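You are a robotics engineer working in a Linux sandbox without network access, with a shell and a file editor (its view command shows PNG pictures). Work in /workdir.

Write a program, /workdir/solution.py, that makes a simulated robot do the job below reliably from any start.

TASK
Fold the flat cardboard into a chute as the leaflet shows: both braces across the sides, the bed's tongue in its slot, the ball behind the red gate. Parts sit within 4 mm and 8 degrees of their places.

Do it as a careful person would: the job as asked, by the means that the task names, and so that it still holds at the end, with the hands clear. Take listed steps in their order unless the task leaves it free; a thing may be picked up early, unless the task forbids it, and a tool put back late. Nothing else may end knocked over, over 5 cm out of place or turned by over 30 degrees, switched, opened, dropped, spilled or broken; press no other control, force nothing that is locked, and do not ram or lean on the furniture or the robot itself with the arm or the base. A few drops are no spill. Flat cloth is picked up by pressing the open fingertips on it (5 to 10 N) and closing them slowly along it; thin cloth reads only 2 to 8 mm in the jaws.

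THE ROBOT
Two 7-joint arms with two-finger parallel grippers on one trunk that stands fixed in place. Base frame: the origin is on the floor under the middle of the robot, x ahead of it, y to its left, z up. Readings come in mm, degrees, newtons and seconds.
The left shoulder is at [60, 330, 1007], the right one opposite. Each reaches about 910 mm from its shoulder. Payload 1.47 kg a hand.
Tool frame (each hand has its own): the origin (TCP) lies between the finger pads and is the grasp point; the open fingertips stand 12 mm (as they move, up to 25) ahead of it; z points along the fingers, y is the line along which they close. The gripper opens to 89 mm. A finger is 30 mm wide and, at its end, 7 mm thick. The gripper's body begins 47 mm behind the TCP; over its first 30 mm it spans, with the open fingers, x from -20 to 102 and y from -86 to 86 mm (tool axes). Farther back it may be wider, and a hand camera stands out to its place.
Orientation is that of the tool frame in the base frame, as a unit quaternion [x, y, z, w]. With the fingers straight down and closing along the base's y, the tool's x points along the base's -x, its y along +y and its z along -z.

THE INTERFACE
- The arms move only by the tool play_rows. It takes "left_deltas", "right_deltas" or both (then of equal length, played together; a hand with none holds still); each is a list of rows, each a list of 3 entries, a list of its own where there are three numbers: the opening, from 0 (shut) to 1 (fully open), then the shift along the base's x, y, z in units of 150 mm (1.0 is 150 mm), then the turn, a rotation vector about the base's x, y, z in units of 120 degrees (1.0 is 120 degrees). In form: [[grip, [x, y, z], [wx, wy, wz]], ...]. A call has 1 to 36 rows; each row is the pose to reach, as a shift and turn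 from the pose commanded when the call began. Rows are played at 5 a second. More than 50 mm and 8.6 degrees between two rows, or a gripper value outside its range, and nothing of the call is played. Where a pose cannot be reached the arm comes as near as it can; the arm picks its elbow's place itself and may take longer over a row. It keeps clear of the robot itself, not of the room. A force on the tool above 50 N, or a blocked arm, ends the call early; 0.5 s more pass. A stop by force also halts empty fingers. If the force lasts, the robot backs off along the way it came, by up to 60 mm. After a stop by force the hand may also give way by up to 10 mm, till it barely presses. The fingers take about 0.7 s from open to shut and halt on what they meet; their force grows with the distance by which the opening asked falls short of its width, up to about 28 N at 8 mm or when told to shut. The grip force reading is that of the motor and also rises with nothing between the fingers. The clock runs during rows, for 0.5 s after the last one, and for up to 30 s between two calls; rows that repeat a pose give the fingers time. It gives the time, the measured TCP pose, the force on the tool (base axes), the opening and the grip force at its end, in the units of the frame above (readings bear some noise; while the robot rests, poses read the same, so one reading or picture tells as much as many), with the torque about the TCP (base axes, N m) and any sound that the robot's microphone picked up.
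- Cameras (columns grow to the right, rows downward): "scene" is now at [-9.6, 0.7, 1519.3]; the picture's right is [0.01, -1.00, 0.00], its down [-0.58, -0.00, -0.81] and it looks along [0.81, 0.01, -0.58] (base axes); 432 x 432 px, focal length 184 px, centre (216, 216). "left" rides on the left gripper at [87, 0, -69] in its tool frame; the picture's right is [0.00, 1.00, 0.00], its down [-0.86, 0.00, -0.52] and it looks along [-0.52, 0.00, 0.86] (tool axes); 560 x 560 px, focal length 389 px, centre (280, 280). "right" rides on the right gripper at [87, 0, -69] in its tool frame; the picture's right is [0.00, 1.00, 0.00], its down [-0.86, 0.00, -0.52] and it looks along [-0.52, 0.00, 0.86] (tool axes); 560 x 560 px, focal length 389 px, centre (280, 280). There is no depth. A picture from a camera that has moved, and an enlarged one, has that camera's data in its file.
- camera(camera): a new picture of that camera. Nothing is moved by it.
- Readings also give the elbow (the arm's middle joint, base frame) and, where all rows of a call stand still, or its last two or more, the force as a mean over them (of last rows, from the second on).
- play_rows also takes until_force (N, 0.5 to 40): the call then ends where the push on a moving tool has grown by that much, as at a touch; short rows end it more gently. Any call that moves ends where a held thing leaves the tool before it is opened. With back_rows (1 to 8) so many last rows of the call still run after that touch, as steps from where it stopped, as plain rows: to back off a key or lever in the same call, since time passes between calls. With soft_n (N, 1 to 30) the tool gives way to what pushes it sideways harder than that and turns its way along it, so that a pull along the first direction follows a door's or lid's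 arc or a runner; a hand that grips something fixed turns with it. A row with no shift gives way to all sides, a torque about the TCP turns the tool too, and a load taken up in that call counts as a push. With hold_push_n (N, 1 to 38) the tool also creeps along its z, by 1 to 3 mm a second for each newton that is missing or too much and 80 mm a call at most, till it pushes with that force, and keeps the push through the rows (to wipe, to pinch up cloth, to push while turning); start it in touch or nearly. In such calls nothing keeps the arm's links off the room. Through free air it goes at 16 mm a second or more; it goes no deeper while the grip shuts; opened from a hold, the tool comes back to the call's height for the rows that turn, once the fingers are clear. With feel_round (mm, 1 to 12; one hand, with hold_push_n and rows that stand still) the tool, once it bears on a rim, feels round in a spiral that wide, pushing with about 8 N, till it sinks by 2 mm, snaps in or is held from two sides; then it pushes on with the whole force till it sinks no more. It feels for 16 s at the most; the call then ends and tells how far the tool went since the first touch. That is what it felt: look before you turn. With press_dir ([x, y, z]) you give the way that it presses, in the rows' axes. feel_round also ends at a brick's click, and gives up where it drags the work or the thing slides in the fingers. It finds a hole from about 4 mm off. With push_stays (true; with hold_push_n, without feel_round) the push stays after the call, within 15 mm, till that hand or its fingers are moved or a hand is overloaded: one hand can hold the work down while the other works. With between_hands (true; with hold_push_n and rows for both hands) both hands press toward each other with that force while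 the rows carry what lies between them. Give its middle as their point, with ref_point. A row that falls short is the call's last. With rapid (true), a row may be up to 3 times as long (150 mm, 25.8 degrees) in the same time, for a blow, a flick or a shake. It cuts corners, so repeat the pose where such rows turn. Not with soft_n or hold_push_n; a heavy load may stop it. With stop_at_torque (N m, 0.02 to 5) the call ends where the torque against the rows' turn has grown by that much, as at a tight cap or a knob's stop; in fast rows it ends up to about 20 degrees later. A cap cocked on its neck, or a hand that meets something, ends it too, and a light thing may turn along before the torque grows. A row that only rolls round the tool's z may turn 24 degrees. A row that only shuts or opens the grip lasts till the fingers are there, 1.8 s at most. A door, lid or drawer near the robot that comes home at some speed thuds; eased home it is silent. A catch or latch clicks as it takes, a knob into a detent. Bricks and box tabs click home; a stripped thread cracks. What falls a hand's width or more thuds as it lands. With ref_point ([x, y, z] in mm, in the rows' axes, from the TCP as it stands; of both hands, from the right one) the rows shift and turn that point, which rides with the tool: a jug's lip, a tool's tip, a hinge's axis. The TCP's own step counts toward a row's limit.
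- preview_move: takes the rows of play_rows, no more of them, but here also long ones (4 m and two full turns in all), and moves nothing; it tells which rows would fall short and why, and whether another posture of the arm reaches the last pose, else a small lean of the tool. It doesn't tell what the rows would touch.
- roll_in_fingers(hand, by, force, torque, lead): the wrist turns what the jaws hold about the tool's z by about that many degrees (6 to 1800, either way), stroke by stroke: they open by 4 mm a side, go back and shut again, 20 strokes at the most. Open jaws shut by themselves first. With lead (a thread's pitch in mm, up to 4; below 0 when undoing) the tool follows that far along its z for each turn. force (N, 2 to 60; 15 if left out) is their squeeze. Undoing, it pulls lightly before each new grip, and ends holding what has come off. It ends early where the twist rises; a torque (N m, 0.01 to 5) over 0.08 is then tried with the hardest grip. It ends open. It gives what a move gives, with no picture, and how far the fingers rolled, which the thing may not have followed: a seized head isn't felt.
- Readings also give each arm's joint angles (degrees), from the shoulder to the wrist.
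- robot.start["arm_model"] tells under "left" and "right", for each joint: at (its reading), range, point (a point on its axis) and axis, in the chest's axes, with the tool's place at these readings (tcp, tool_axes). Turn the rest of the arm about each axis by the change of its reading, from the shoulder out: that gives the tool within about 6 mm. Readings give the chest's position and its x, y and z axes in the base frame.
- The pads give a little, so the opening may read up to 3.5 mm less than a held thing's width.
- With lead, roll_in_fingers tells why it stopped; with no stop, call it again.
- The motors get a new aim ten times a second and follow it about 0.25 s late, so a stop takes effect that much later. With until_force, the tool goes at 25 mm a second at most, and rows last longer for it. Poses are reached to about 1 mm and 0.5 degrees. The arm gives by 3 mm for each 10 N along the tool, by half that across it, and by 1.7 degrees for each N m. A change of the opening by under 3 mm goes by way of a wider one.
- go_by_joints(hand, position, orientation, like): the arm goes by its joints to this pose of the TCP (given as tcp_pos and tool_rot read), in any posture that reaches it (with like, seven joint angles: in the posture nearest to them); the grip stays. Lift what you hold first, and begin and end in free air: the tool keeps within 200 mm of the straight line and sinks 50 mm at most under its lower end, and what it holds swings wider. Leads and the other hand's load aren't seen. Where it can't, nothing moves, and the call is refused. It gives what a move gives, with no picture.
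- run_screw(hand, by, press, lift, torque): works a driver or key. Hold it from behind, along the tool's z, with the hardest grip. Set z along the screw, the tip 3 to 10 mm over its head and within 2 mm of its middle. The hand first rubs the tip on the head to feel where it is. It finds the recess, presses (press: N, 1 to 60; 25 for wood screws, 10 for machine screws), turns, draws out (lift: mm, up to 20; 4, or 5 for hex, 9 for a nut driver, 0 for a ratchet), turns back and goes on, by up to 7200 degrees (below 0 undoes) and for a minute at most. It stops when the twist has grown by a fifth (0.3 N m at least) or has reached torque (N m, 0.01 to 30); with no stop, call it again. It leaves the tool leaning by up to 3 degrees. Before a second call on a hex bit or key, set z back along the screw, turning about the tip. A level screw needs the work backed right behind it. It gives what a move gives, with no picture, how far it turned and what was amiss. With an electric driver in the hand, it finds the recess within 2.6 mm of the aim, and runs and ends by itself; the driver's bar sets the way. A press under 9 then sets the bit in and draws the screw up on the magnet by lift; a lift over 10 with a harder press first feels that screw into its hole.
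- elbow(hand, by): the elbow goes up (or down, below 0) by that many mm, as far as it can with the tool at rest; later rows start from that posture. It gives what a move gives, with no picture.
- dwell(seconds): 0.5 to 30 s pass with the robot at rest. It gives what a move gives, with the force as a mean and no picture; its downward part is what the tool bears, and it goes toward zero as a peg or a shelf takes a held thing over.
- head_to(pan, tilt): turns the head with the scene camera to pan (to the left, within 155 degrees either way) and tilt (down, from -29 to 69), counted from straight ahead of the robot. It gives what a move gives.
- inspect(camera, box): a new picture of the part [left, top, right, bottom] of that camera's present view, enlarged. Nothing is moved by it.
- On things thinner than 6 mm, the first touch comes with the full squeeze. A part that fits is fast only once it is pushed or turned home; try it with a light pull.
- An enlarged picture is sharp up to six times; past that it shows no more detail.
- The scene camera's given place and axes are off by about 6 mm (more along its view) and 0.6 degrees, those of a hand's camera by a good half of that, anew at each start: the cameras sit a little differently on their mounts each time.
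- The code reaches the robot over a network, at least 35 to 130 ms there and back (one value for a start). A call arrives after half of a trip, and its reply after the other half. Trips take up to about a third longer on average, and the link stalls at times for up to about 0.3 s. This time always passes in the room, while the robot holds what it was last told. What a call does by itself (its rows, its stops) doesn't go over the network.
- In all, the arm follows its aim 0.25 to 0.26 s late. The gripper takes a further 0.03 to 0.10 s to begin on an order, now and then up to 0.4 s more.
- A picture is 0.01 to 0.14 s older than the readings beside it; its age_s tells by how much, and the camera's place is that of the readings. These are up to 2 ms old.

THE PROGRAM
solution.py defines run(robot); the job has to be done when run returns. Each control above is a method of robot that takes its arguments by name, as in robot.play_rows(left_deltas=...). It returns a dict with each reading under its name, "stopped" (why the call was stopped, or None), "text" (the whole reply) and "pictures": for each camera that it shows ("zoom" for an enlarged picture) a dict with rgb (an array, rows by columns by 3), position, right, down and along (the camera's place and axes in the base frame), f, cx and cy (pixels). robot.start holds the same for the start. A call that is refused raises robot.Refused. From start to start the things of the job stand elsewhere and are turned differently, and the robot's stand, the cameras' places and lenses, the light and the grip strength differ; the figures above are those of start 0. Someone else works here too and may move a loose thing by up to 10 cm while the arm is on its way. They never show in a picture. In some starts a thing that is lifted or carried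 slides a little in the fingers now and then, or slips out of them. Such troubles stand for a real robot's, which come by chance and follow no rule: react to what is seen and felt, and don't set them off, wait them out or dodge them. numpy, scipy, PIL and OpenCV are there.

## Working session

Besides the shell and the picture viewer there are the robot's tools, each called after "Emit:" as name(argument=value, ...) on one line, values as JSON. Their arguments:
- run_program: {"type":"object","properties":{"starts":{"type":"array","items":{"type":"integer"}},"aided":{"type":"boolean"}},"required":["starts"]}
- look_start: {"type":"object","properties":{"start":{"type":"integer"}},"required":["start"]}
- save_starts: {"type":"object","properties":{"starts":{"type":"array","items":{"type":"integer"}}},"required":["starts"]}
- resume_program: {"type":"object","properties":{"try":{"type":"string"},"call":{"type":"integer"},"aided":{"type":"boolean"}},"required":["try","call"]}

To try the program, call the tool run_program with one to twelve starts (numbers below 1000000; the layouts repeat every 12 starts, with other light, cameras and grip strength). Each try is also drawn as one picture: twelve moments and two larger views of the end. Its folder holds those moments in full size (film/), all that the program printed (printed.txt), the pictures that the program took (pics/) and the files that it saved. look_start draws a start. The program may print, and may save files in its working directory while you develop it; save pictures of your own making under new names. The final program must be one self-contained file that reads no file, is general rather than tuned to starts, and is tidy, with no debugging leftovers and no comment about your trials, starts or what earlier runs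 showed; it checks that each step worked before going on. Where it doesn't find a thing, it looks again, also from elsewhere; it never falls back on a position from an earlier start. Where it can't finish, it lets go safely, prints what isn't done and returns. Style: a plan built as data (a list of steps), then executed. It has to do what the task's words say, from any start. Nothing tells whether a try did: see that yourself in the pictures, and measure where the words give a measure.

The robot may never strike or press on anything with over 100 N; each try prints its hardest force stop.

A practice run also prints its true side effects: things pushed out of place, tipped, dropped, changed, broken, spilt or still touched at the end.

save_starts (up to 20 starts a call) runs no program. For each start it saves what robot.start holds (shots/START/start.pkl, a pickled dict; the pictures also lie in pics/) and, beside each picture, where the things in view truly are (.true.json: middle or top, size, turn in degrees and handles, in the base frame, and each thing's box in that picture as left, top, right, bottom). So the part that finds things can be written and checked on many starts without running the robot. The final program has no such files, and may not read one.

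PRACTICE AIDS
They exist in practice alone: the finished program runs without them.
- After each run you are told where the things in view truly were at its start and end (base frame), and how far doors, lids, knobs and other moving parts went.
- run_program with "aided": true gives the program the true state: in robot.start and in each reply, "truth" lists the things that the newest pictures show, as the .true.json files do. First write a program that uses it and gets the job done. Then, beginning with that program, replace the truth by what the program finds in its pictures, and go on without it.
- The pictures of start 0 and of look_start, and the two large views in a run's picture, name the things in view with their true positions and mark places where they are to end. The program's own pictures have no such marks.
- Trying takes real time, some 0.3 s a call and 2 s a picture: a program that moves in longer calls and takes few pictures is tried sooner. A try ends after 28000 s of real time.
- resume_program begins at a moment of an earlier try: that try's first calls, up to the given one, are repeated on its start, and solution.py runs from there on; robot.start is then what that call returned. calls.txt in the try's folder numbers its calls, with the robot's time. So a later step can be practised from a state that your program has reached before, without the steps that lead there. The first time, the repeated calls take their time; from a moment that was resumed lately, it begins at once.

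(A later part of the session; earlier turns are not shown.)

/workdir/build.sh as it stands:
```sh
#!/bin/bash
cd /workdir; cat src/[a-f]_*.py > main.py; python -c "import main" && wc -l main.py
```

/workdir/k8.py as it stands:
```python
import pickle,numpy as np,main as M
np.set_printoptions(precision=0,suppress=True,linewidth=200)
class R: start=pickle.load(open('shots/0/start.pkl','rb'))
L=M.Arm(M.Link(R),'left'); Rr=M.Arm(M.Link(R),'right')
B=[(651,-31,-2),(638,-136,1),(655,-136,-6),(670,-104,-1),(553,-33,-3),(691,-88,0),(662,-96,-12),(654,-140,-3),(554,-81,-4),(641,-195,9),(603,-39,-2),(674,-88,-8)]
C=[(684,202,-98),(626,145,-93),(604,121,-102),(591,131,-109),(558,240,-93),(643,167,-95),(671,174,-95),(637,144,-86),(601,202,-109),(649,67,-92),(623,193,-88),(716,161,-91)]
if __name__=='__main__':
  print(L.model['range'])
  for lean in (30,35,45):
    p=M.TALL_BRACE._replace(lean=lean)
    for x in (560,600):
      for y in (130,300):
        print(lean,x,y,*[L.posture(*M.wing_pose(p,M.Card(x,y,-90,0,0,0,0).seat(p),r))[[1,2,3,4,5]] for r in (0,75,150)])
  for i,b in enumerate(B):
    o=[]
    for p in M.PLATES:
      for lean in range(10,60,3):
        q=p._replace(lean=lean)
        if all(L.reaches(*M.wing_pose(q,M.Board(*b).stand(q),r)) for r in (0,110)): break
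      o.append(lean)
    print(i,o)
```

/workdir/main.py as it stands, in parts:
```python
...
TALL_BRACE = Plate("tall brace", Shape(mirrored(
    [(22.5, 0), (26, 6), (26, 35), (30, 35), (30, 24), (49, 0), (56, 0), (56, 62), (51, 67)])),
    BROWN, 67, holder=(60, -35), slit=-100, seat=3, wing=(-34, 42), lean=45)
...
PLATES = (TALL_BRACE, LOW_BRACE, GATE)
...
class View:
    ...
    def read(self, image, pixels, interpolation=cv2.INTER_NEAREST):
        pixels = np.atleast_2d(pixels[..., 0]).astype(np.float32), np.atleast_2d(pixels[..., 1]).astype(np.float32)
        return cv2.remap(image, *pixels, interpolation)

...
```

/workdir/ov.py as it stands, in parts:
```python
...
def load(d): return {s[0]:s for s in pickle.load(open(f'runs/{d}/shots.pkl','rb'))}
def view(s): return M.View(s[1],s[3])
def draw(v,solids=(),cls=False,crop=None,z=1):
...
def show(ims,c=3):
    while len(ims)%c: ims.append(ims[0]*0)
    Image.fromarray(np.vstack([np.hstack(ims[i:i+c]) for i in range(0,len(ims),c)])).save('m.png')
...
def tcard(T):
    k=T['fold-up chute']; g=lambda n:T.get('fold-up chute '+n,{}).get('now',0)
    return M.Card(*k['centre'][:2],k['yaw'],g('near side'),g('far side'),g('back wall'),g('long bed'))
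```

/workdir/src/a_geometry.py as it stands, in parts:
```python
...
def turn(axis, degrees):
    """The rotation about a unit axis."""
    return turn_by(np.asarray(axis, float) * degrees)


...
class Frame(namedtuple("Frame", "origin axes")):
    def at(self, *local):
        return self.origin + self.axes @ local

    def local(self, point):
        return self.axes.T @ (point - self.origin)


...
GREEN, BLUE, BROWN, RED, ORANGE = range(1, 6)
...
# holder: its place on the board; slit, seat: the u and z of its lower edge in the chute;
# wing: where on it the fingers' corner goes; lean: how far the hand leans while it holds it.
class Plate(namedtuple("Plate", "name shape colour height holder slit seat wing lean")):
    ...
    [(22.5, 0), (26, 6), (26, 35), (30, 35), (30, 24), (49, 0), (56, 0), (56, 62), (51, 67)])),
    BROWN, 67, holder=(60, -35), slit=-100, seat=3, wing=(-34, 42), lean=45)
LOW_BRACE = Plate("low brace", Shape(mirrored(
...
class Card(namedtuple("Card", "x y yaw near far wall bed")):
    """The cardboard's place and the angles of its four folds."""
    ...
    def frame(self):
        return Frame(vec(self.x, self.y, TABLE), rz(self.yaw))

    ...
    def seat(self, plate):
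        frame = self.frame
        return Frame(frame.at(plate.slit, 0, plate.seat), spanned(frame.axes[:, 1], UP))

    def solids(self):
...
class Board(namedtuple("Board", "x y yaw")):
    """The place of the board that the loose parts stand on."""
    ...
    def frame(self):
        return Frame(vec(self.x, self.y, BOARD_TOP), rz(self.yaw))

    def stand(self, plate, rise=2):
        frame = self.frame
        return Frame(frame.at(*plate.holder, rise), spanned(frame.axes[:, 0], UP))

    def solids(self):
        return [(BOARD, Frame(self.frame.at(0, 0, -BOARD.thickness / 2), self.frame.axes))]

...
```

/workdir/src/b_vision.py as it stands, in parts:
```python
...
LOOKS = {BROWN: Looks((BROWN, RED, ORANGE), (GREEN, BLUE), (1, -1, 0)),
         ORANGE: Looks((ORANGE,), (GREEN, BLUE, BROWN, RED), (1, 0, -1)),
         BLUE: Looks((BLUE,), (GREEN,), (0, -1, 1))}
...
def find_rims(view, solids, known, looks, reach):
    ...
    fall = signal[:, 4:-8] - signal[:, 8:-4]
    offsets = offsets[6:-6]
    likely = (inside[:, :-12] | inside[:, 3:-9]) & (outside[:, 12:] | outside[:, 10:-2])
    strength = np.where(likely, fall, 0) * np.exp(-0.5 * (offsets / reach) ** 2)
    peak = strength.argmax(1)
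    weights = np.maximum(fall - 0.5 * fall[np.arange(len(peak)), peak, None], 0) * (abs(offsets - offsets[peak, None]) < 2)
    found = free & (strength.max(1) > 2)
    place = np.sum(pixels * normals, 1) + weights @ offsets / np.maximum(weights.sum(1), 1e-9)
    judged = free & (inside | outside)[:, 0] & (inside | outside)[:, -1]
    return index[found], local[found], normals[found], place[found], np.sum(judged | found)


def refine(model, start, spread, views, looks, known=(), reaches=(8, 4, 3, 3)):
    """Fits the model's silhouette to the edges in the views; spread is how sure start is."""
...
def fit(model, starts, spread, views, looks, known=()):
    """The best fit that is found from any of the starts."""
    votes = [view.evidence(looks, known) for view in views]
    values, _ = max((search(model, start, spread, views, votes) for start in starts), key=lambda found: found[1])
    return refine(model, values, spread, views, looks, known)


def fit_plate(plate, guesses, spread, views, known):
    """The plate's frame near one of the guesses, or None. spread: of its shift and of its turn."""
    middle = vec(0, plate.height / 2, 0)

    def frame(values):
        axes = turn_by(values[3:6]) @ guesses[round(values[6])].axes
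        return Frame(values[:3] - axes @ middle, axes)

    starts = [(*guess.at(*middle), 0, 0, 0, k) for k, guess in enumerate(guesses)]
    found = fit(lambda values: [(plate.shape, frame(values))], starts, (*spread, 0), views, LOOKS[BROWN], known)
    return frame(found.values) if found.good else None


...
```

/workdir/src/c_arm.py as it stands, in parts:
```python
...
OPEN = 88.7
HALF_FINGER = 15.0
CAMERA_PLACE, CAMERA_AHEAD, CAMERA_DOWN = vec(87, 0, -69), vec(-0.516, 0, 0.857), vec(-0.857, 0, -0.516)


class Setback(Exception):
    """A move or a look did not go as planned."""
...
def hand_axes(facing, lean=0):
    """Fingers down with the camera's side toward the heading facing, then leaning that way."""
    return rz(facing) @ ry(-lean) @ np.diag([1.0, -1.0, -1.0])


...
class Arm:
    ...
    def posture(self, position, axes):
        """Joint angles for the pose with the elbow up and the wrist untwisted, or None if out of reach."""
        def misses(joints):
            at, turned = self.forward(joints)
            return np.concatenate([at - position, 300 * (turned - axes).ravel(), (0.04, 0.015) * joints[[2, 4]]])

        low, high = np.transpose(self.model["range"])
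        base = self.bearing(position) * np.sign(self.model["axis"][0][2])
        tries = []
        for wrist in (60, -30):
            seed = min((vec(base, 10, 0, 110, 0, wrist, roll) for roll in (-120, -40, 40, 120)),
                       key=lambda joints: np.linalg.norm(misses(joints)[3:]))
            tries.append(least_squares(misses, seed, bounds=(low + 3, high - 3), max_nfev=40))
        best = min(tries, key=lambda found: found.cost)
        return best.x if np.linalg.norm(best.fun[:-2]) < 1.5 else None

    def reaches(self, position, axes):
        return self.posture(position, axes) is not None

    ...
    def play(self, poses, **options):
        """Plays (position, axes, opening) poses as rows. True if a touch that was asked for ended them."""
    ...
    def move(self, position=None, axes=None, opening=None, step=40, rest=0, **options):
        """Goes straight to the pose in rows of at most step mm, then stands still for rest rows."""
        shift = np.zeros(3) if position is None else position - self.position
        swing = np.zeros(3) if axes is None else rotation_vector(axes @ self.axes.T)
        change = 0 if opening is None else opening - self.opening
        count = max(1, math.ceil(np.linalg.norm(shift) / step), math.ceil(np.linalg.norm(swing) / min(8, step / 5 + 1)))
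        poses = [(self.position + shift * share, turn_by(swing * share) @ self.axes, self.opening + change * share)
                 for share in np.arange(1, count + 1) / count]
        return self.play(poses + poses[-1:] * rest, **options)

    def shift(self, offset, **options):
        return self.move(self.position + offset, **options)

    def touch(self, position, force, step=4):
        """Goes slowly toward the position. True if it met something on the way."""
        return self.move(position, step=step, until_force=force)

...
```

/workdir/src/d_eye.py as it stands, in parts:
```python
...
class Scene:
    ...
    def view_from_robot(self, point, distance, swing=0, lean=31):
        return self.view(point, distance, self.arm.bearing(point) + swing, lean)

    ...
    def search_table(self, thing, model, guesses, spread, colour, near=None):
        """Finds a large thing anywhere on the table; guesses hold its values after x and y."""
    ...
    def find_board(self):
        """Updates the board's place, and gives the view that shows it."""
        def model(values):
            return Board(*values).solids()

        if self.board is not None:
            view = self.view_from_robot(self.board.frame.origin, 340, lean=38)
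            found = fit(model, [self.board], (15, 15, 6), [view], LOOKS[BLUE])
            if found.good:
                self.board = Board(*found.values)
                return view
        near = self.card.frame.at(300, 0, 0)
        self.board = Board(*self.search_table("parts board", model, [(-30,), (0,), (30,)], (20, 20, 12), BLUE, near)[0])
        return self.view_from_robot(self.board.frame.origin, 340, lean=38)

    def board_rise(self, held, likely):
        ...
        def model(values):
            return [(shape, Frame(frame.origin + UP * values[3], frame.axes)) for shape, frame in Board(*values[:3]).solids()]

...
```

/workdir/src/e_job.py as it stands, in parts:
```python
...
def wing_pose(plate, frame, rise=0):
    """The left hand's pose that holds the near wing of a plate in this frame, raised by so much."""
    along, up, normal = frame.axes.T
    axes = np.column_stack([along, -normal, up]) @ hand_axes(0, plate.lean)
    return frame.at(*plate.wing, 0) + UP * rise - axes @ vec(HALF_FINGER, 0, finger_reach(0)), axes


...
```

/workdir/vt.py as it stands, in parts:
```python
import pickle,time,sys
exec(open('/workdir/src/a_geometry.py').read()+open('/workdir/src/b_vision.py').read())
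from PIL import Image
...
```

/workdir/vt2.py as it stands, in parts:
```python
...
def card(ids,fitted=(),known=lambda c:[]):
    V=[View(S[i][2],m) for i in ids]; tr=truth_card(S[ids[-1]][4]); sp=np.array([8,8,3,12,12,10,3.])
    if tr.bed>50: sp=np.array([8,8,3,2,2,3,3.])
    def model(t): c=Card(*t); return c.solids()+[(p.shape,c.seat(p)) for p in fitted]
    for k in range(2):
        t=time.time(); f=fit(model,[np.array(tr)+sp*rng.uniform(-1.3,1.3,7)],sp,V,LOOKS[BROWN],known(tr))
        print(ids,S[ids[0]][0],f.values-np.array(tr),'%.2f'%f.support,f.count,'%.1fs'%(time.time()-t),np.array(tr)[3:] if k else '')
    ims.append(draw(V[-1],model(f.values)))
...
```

View /workdir/m.png

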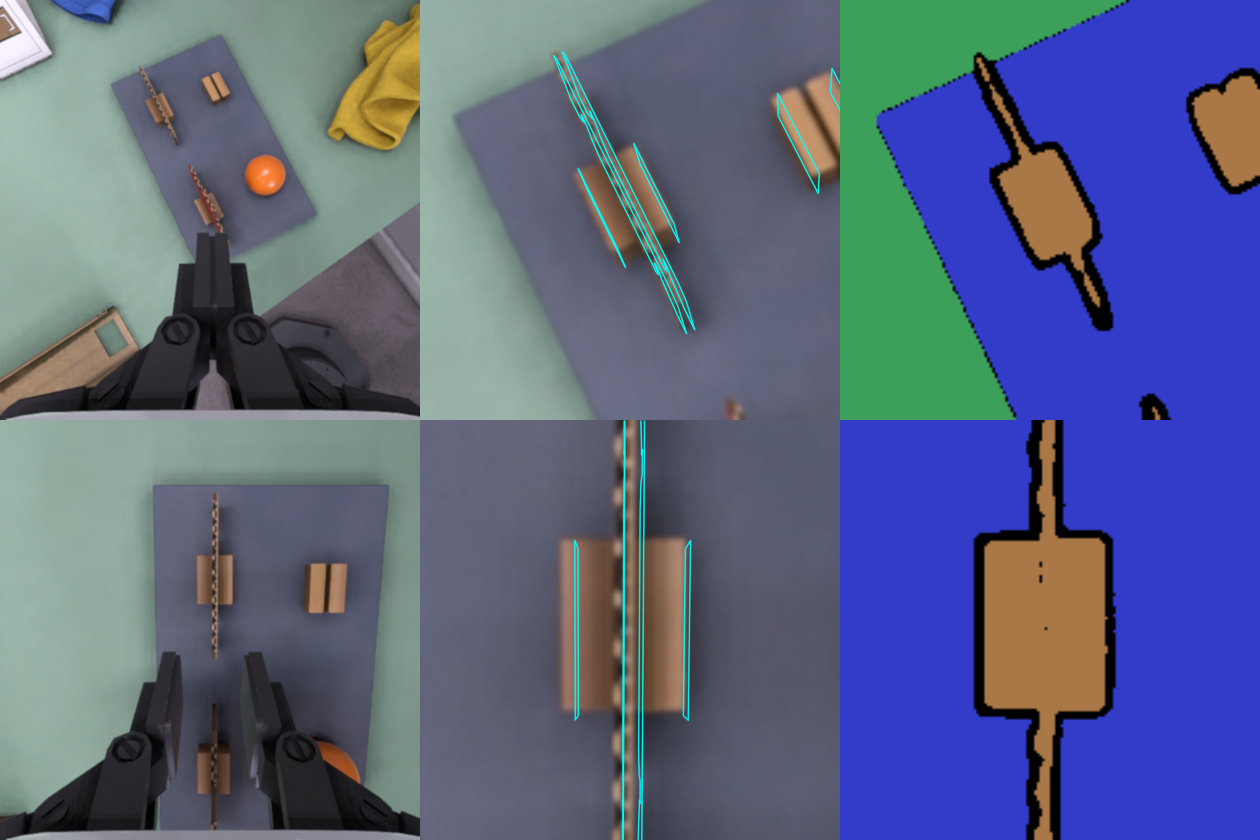

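```bash
cd /workdir; grep -B4 "gate: the check" runs/053_start{2,4,5,10}/log.txt | grep -v confirm | cut -c10-170; grep -A22 "fold the bed" runs/053_start7/log.txt | cut -c1-150; sed -n 5,22p runs/053_start9/log.txt | cut -c1-170
```

```text
start2/log.txt-  #254 touch left False left [0.2 0.1 -0.1]
start2/log.txt-  #263 observe_card [564.4 191.4 -92.8 90.2 88.7 89.0 110.3] err [-0.6 1.4 0.2 0.5 -0.3 0.4 0.0] s0.92 n662
start2/log.txt-  #267 touch left False left [1.4 -0.1 4.1]
start2/log.txt:fit the red gate: the check failed

start4/log.txt-  #256 touch left False left [1.6 0.4 3.4]
start4/log.txt-  #265 observe_card [561.3 295.3 -93.4 91.0 87.4 89.1 110.1] err [2.3 0.3 -0.4 0.1 0.3 0.0 0.3] s0.85 n618
start4/log.txt-  #269 touch left False left [1.6 0.2 4.1]
start4/log.txt:fit the red gate: the check failed

start5/log.txt-  #254 touch left False left [1.4 0.0 3.7]
start5/log.txt-  #263 observe_card [565.6 237.4 -90.5 90.3 87.9 88.4 110.9] err [0.6 -1.6 0.5 0.4 0.1 0.1 0.3] s0.88 n654
start5/log.txt-  #267 touch left False left [1.0 0.4 4.2]
start5/log.txt:fit the red gate: the check failed

start10/log.txt-  #254 touch left False left [0.1 0.0 0.9]
start10/log.txt-  #263 observe_card [566.2 280.3 -89.4 90.8 87.8 89.6 106.1] err [1.2 0.3 0.6 0.0 0.3 0.3 -3.6] s0.90 n665
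start10/log.txt-  #267 touch left False left [1.5 -0.6 4.0]
start10/log.txt:fit the red gate: the check failed
== #193 t=371 fold the bed over and latch its tongue
  #197 touch right True left [0.5 -0.2 10.5]
  #204 observe_card [563.1 185.2 -90.1 89.3 88.3 31.7 -6.3] err [1.1 -0.8 -0.1 0.3 -0.3 4.0 -5.0] s0.96 n655
  #213 touch left True left [-0.5 0.7 32.2]
  #215 confirm_card [562.1 182.4 -90.3 89.2 88.8 112.5 85.1] err [1.1 0.4 0.7 0.2 0.2 0.5 -0.4] s0.89 n73
  ! #223 heard: click
  #235 observe_card [564.6 181.6 -89.7 89.5 88.4 88.9 110.4] err [1.6 -0.4 0.3 0.6 -0.3 0.0 0.4] s0.92 n624
== #235 t=445 fit the red gate
  #238 find_board [654.6 -142.0 -3.4]  s0.83 n80
  #238 fit_plate [593.5 -103.2 784.4 -0.9 0.1 -0.1 0.0] red gate err [2.5 -1.2 0.4] s0.92 n49
  #242 fit_plate [593.7 -102.9 784.9 -0.1 0.3 0.1 0.0] red gate err [2.7 -0.9 0.9] s0.89 n98
  #248 board_rise [656.6 -141.7 -3.2 -2.4]  s1.00 n49
  #253 confirm_card [565.5 181.8 -89.7 89.2 88.7 88.9 110.3] err [2.5 -0.2 0.3 0.3 -0.0 -0.0 0.3] s0.96 n266
  #255 touch left False left [0.1 0.3 -0.0]
  #264 observe_card [564.8 181.5 -89.6 90.4 88.6 89.0 110.3] err [1.8 -0.5 0.4 0.4 0.0 0.1 0.3] s0.94 n669
  #268 touch left True left [1.0 0.0 4.5]
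== #269 t=492 set the ball behind the gate
  #272 find_board [656.3 -141.4 -3.2]  s0.74 n70
  #272 fit_ball [594.3 -174.8 767.9] err [2.3 -1.8 -3.1] s1.00 n30
  #276 fit_ball [593.8 -173.9 771.0] err [1.8 -0.9 -0.0] s0.93 n28
  #283 confirm_card [564.8 181.1 -89.6 90.5 88.3 88.3 110.8] err [1.8 -0.9 0.4 0.7 -0.7 -0.6 0.8] s0.96 n281
  #285 touch left True left [0.4 -0.0 8.4]
  #294 observe_card [565.6 179.2 -89.3 89.9 88.5 85.4 109.8] err [1.6 -0.8 0.7 0.5 -0.1 0.0 0.2] s0.90 n617
== #21 t=36 crease the back wall's fold
  #26 touch right True left [0.0 -0.9 10.3]
  #29 confirm_card [651.9 67.5 -92.1 0.1 -0.2 0.4 -0.5] err [-1.1 -2.5 -0.1 -0.1 -0.3 0.4 -0.5] s1.00 n304
  #31 touch left True left [-1.0 -0.7 5.7]
  STOP #36 stopped in row 1 (right hand): the force on the tool passed its limit at 50 N (the readings are from after the
  #36 play failed left miss [2.7 0.1 1.4] F [-0.2, 0.1, -0.7] joints [43.8, 58.0, -25.5, 58.7, -45.3, 100.6, 116.9]
crease the back wall's fold: stopped in row 1 (right hand): the force on the tool passed its limit at 50 N (the readings are from after the stop); the commanded pose is n
  #49 observe_card [654.8 72.8 -91.5 0.3 0.1 24.0 -4.4] err [-0.2 -1.2 0.5 -0.0 -0.0 1.1 -2.3] s0.98 n705
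== #49 t=87 crease the sides' folds
  #52 confirm_card [654.7 73.2 -91.6 0.3 0.0 22.7 -2.7] err [-0.3 -0.8 0.4 -0.0 -0.1 -0.2 -0.6] s1.00 n215
  #66 observe_card [542.9 124.5 -94.0 19.1 11.2 24.5 -1.9] err [-0.1 -1.5 -0.0 -0.3 0.3 0.2 -0.2] s0.64 n438
crease the sides' folds: the check failed
  #69 confirm_card [543.0 124.9 -94.0 19.9 11.1 24.5 -2.6] err [-0.0 -1.1 0.0 0.5 0.2 0.2 -0.9] s0.82 n126
  #82 observe_card [549.7 122.8 -89.8 19.6 18.2 25.0 -4.2] err [-0.3 -1.2 0.2 0.3 0.2 0.6 -2.6] s0.63 n441
== #82 t=149 fold up the near side
  #86 touch right True left [1.0 0.5 10.1]
  #89 confirm_card [551.5 123.8 -89.7 19.4 17.9 25.1 -4.3] err [-0.5 -1.2 0.3 0.1 0.0 0.7 -2.7] s0.60 n191
  #95 touch left True left [-1.7 -0.4 0.6]
```

View /workdir/runs/053_start8/film.png

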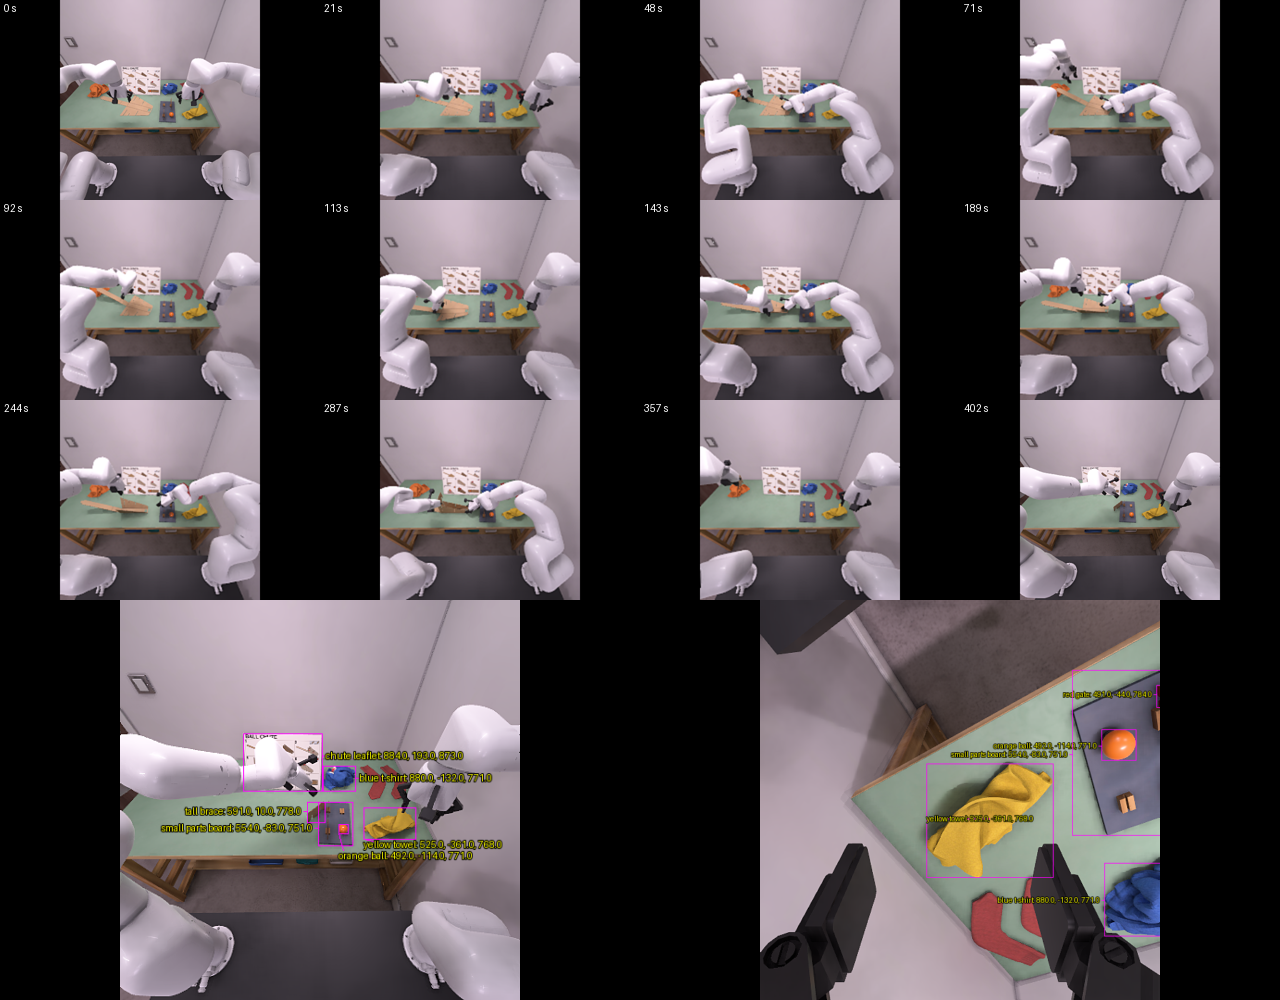

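```bash
cd /workdir; python - <<'E'
s=open('src/c_arm.py').read()
s=s.replace("""        low, high = np.transpose(self.model["range"])
""","""        low, high = np.transpose(self.model["range"]) + [[3], [-3]]
        low[3] = LEAST_ELBOW_BEND
""").replace("bounds=(low + 3, high - 3)","bounds=(low, high)").replace("HALF_FINGER = 15.0\n","HALF_FINGER = 15.0\nLEAST_ELBOW_BEND = 25\n")
open('src/c_arm.py','w').write(s)
E
./build.sh; cat > k9.py <<'E'
from k8 import *
for i,b in enumerate(B):
    o=[]
    for p in (M.TALL_BRACE._replace(wing=(-34,47)),)+M.PLATES[1:]:
      for lean in range(10,60,2):
        q=p._replace(lean=lean)
        if all(L.reaches(*M.wing_pose(q,M.Board(*b).stand(q),r)) for r in (0,70)): break
      o.append((lean,int(L.posture(*M.wing_pose(q,M.Board(*b).stand(q),0))[5])))
    ax=M.hand_axes(b[2]+75,0); pos=M.Board(*b).frame.origin-ax@(M.CAMERA_PLACE+340*(M.CAMERA_AHEAD-0.2*M.CAMERA_DOWN))
    print(i,o,pos,L.posture(pos,ax))
for p in (M.TALL_BRACE._replace(wing=(-34,47),lean=20),)+M.PLATES[1:]:
  for y in 130,290: print(p.name,*[L.posture(*M.wing_pose(p,M.Card(560,y,-90,0,0,0,0).seat(p),r))[[2,3,4,5]] for r in (0,75,150)])
E
python k9.py; python - <<'E'
from ov import *
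S=load('053_start9'); ims=[]
for n in (79,82,89):
    v=view(S[n]); ims+=[draw(v,tcard(S[n][2]).solids())]
for n in (79,82,89):
    v=view(S[n]); ims+=[draw(v,cls=True)]
show(ims)
E
```

```text
1263 main.py
0 [(10, 54), (10, 44), (10, 31)] [ 660.   -2. 1007.] None
1 [(18, 58), (10, 55), (10, 40)] [ 645. -107. 1007.] None
2 [(18, 58), (10, 59), (10, 39)] [ 666. -108. 1007.] None
3 [(18, 57), (10, 57), (10, 39)] [ 678.  -75. 1007.] None
4 [(10, 42), (10, 33), (10, 26)] [ 562.   -4. 1007.] [ 34.  26.  -0.  75.  -0.  78. 106.]
5 [(20, 55), (10, 60), (10, 40)] [ 699.  -59. 1007.] None
6 [(12, 60), (10, 53), (10, 35)] [ 676.  -69. 1007.] None
7 [(20, 57), (10, 60), (10, 40)] [ 663. -111. 1007.] None
8 [(10, 47), (10, 37), (10, 29)] [ 564.  -52. 1007.] [ 37.  34.  -0.  64.  -0.  83. 108.]
9 [(44, 57), (16, 63), (10, 52)] [ 644. -165. 1007.] None
10 [(10, 48), (10, 39), (10, 29)] [ 612.  -10. 1007.] [ 32.  39.  -0.  55.  -0.  86. 105.]
11 [(14, 59), (10, 55), (10, 36)] [ 686.  -60. 1007.] None
tall brace [ -2. 147. -27.   7.] [  0. 146. -13.  21.] [  1. 140.  -8.  35.]
tall brace [  1. 150.  19.   5.] [ -0. 148.   8.  20.] [ -0. 142.   5.  34.]
low brace [ -5. 136. -63.   8.] [ -1. 140. -37.  16.] [  0. 137. -24.  28.]
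low brace [ -9. 152.  21.  -9.] [  0. 152. -17.   7.] [  1. 149.  -7.  22.]
red gate [ -1. 145. -29.  13.] [  1. 142. -16.  26.] [  1. 136. -12.  39.]
red gate [ -0. 152.   4.   8.] [ -0. 148.   2.  23.] [ -0. 141.   1.  37.]
```

View /workdir/m.png

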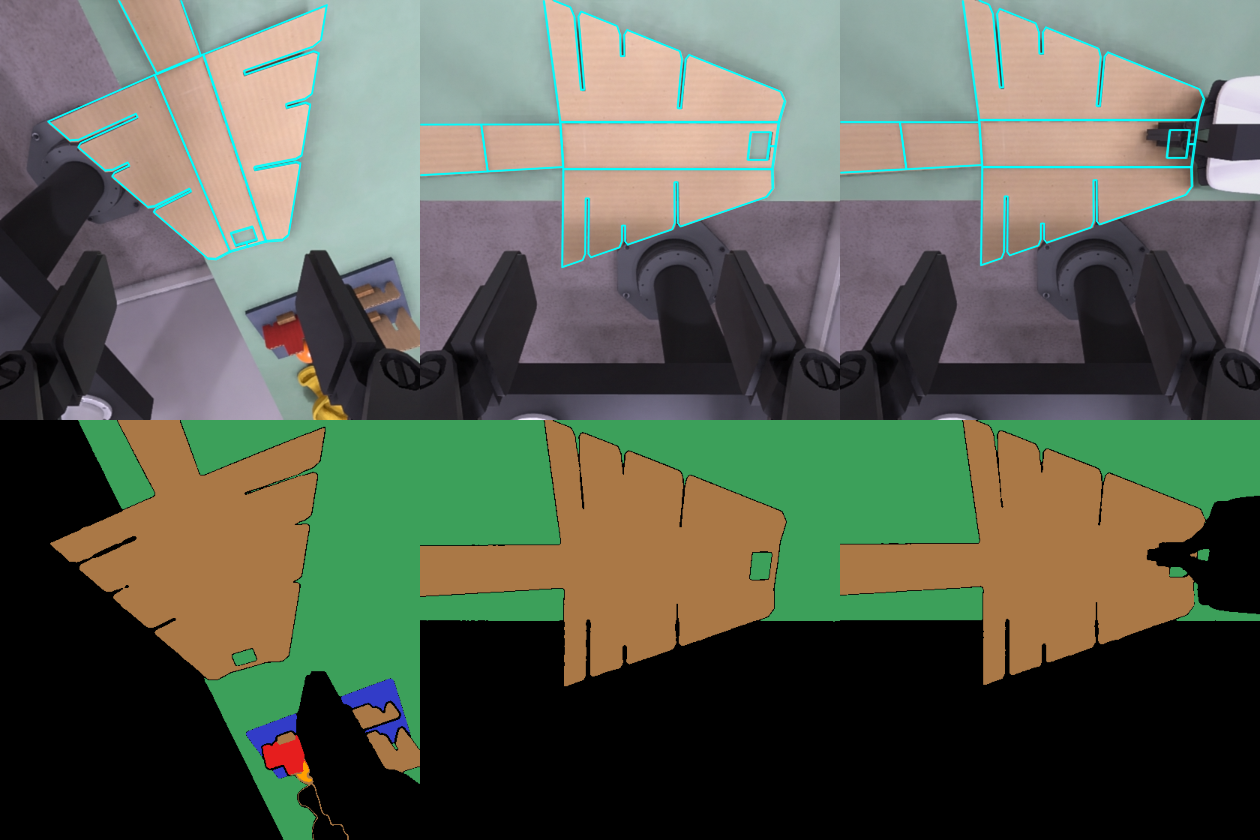

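```bash
cd /workdir; for s in 1 2 3 4 5 7 10; do grep "touch left" runs/053_start$s/log.txt | tail -1; done; python - <<'E'
def rep(a,b):
    global s
    assert s.count(a)==1,(s.count(a),a)
    s=s.replace(a,b)
s=open('src/a_geometry.py').read()
rep("wing=(-34, 42), lean=45","wing=(-34, 45), lean=22")
rep("lean: how far the hand leans while it holds it.","lean: how far at least the hand leans to hold it.")
rep("""    def local(self, point):
        return self.axes.T @ (point - self.origin)
""","""    def local(self, points):
        return (points - self.origin) @ self.axes
""")
open('src/a_geometry.py','w').write(s)

s=open('src/b_vision.py').read()
rep("""    judged = free & (inside | outside)[:, 0] & (inside | outside)[:, -1]
""","""    judged = free & (inside | outside)[:, [0, -1]].all(1) & (view.read(covered, scan[:, -1])[0] == 0)
""")
rep('''def fit_plate(plate, guesses, spread, views, known):
    """The plate's frame near one of the guesses, or None. spread: of its shift and of its turn."""
''','''def fit_plate(plate, guesses, spread, views, known, searching=True):
    """The plate's frame near one of the guesses, or None. spread: of its shift and of its turn."""
''')
rep("""    starts = [(*guess.at(*middle), 0, 0, 0, k) for k, guess in enumerate(guesses)]
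    found = fit(lambda values: [(plate.shape, frame(values))], starts, (*spread, 0), views, LOOKS[BROWN], known)
""","""    def model(values):
        return [(plate.shape, frame(values))]

    starts = [(*guess.at(*middle), 0, 0, 0, k) for k, guess in enumerate(guesses)]
    if searching:
        found = fit(model, starts, (*spread, 0), views, LOOKS[BROWN], known)
    else:
        found = refine(model, starts[0], (*spread, 0), views, LOOKS[BROWN], known)
""")
open('src/b_vision.py','w').write(s)

s=open('src/c_arm.py').read()
rep("""        return self.play(poses + poses[-1:] * rest, **options)
""","""        try:
            return self.play(poses + poses[-1:] * rest, **options)
        except Setback as setback:
            # The hand that only steadies the card may lose touch with it, which does no harm.
            if "held thing left" not in str(setback) or f"({self.name} hand)" in str(setback):
                raise
            return self.move(*poses[-1], step, rest, **options)
""")
open('src/c_arm.py','w').write(s)

s=open('src/d_eye.py').read()
rep("""        if self.board is not None:
            view = self.view_from_robot(self.board.frame.origin, 340, lean=38)
            found = fit(model, [self.board], (15, 15, 6), [view], LOOKS[BLUE])
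            if found.good:
                self.board = Board(*found.values)
                return view
        near = self.card.frame.at(300, 0, 0)
        self.board = Board(*self.search_table("parts board", model, [(-30,), (0,), (30,)], (20, 20, 12), BLUE, near)[0])
        return self.view_from_robot(self.board.frame.origin, 340, lean=38)
""","""        for lost in (self.board is None, True):
            if lost:
                near = self.card.frame.at(300, 0, 0)
                place, _ = self.search_table("parts board", model, [(-30,), (0,), (30,)], (20, 20, 12), BLUE, near)
                self.board = Board(*place)
            view = self.view(self.board.frame.origin, 320, self.board.yaw - 65, 52)
            found = fit(model, [self.board], (15, 15, 6), [view], LOOKS[BLUE])
            if found.good:
                self.board = Board(*found.values)
                return view
        raise Setback("the parts board can't be made out")
""")
rep("""and gives the view that shows it.""","""and gives a view of it that shows the plates' faces.""")
open('src/d_eye.py','w').write(s)
E
sed -n '/^def wing_pose/,/^    # ---- the right/p' src/e_job.py | head -5
```

```text
  #285 touch left True left [0.5 0.1 10.8]
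  #313 touch left True left [0.4 -0.2 8.7]
  #284 touch left True left [0.4 0.7 9.2]
  #315 touch left True left [0.9 -0.4 8.4]
  #371 touch left True left [0.9 0.1 7.9]
  #285 touch left True left [0.4 -0.0 8.4]
  #313 touch left True left [0.1 0.4 8.4]
def wing_pose(plate, frame, rise=0):
    """The left hand's pose that holds the near wing of a plate in this frame, raised by so much."""
    along, up, normal = frame.axes.T
    axes = np.column_stack([along, -normal, up]) @ hand_axes(0, plate.lean)
    return frame.at(*plate.wing, 0) + UP * rise - axes @ vec(HALF_FINGER, 0, finger_reach(0)), axes
```

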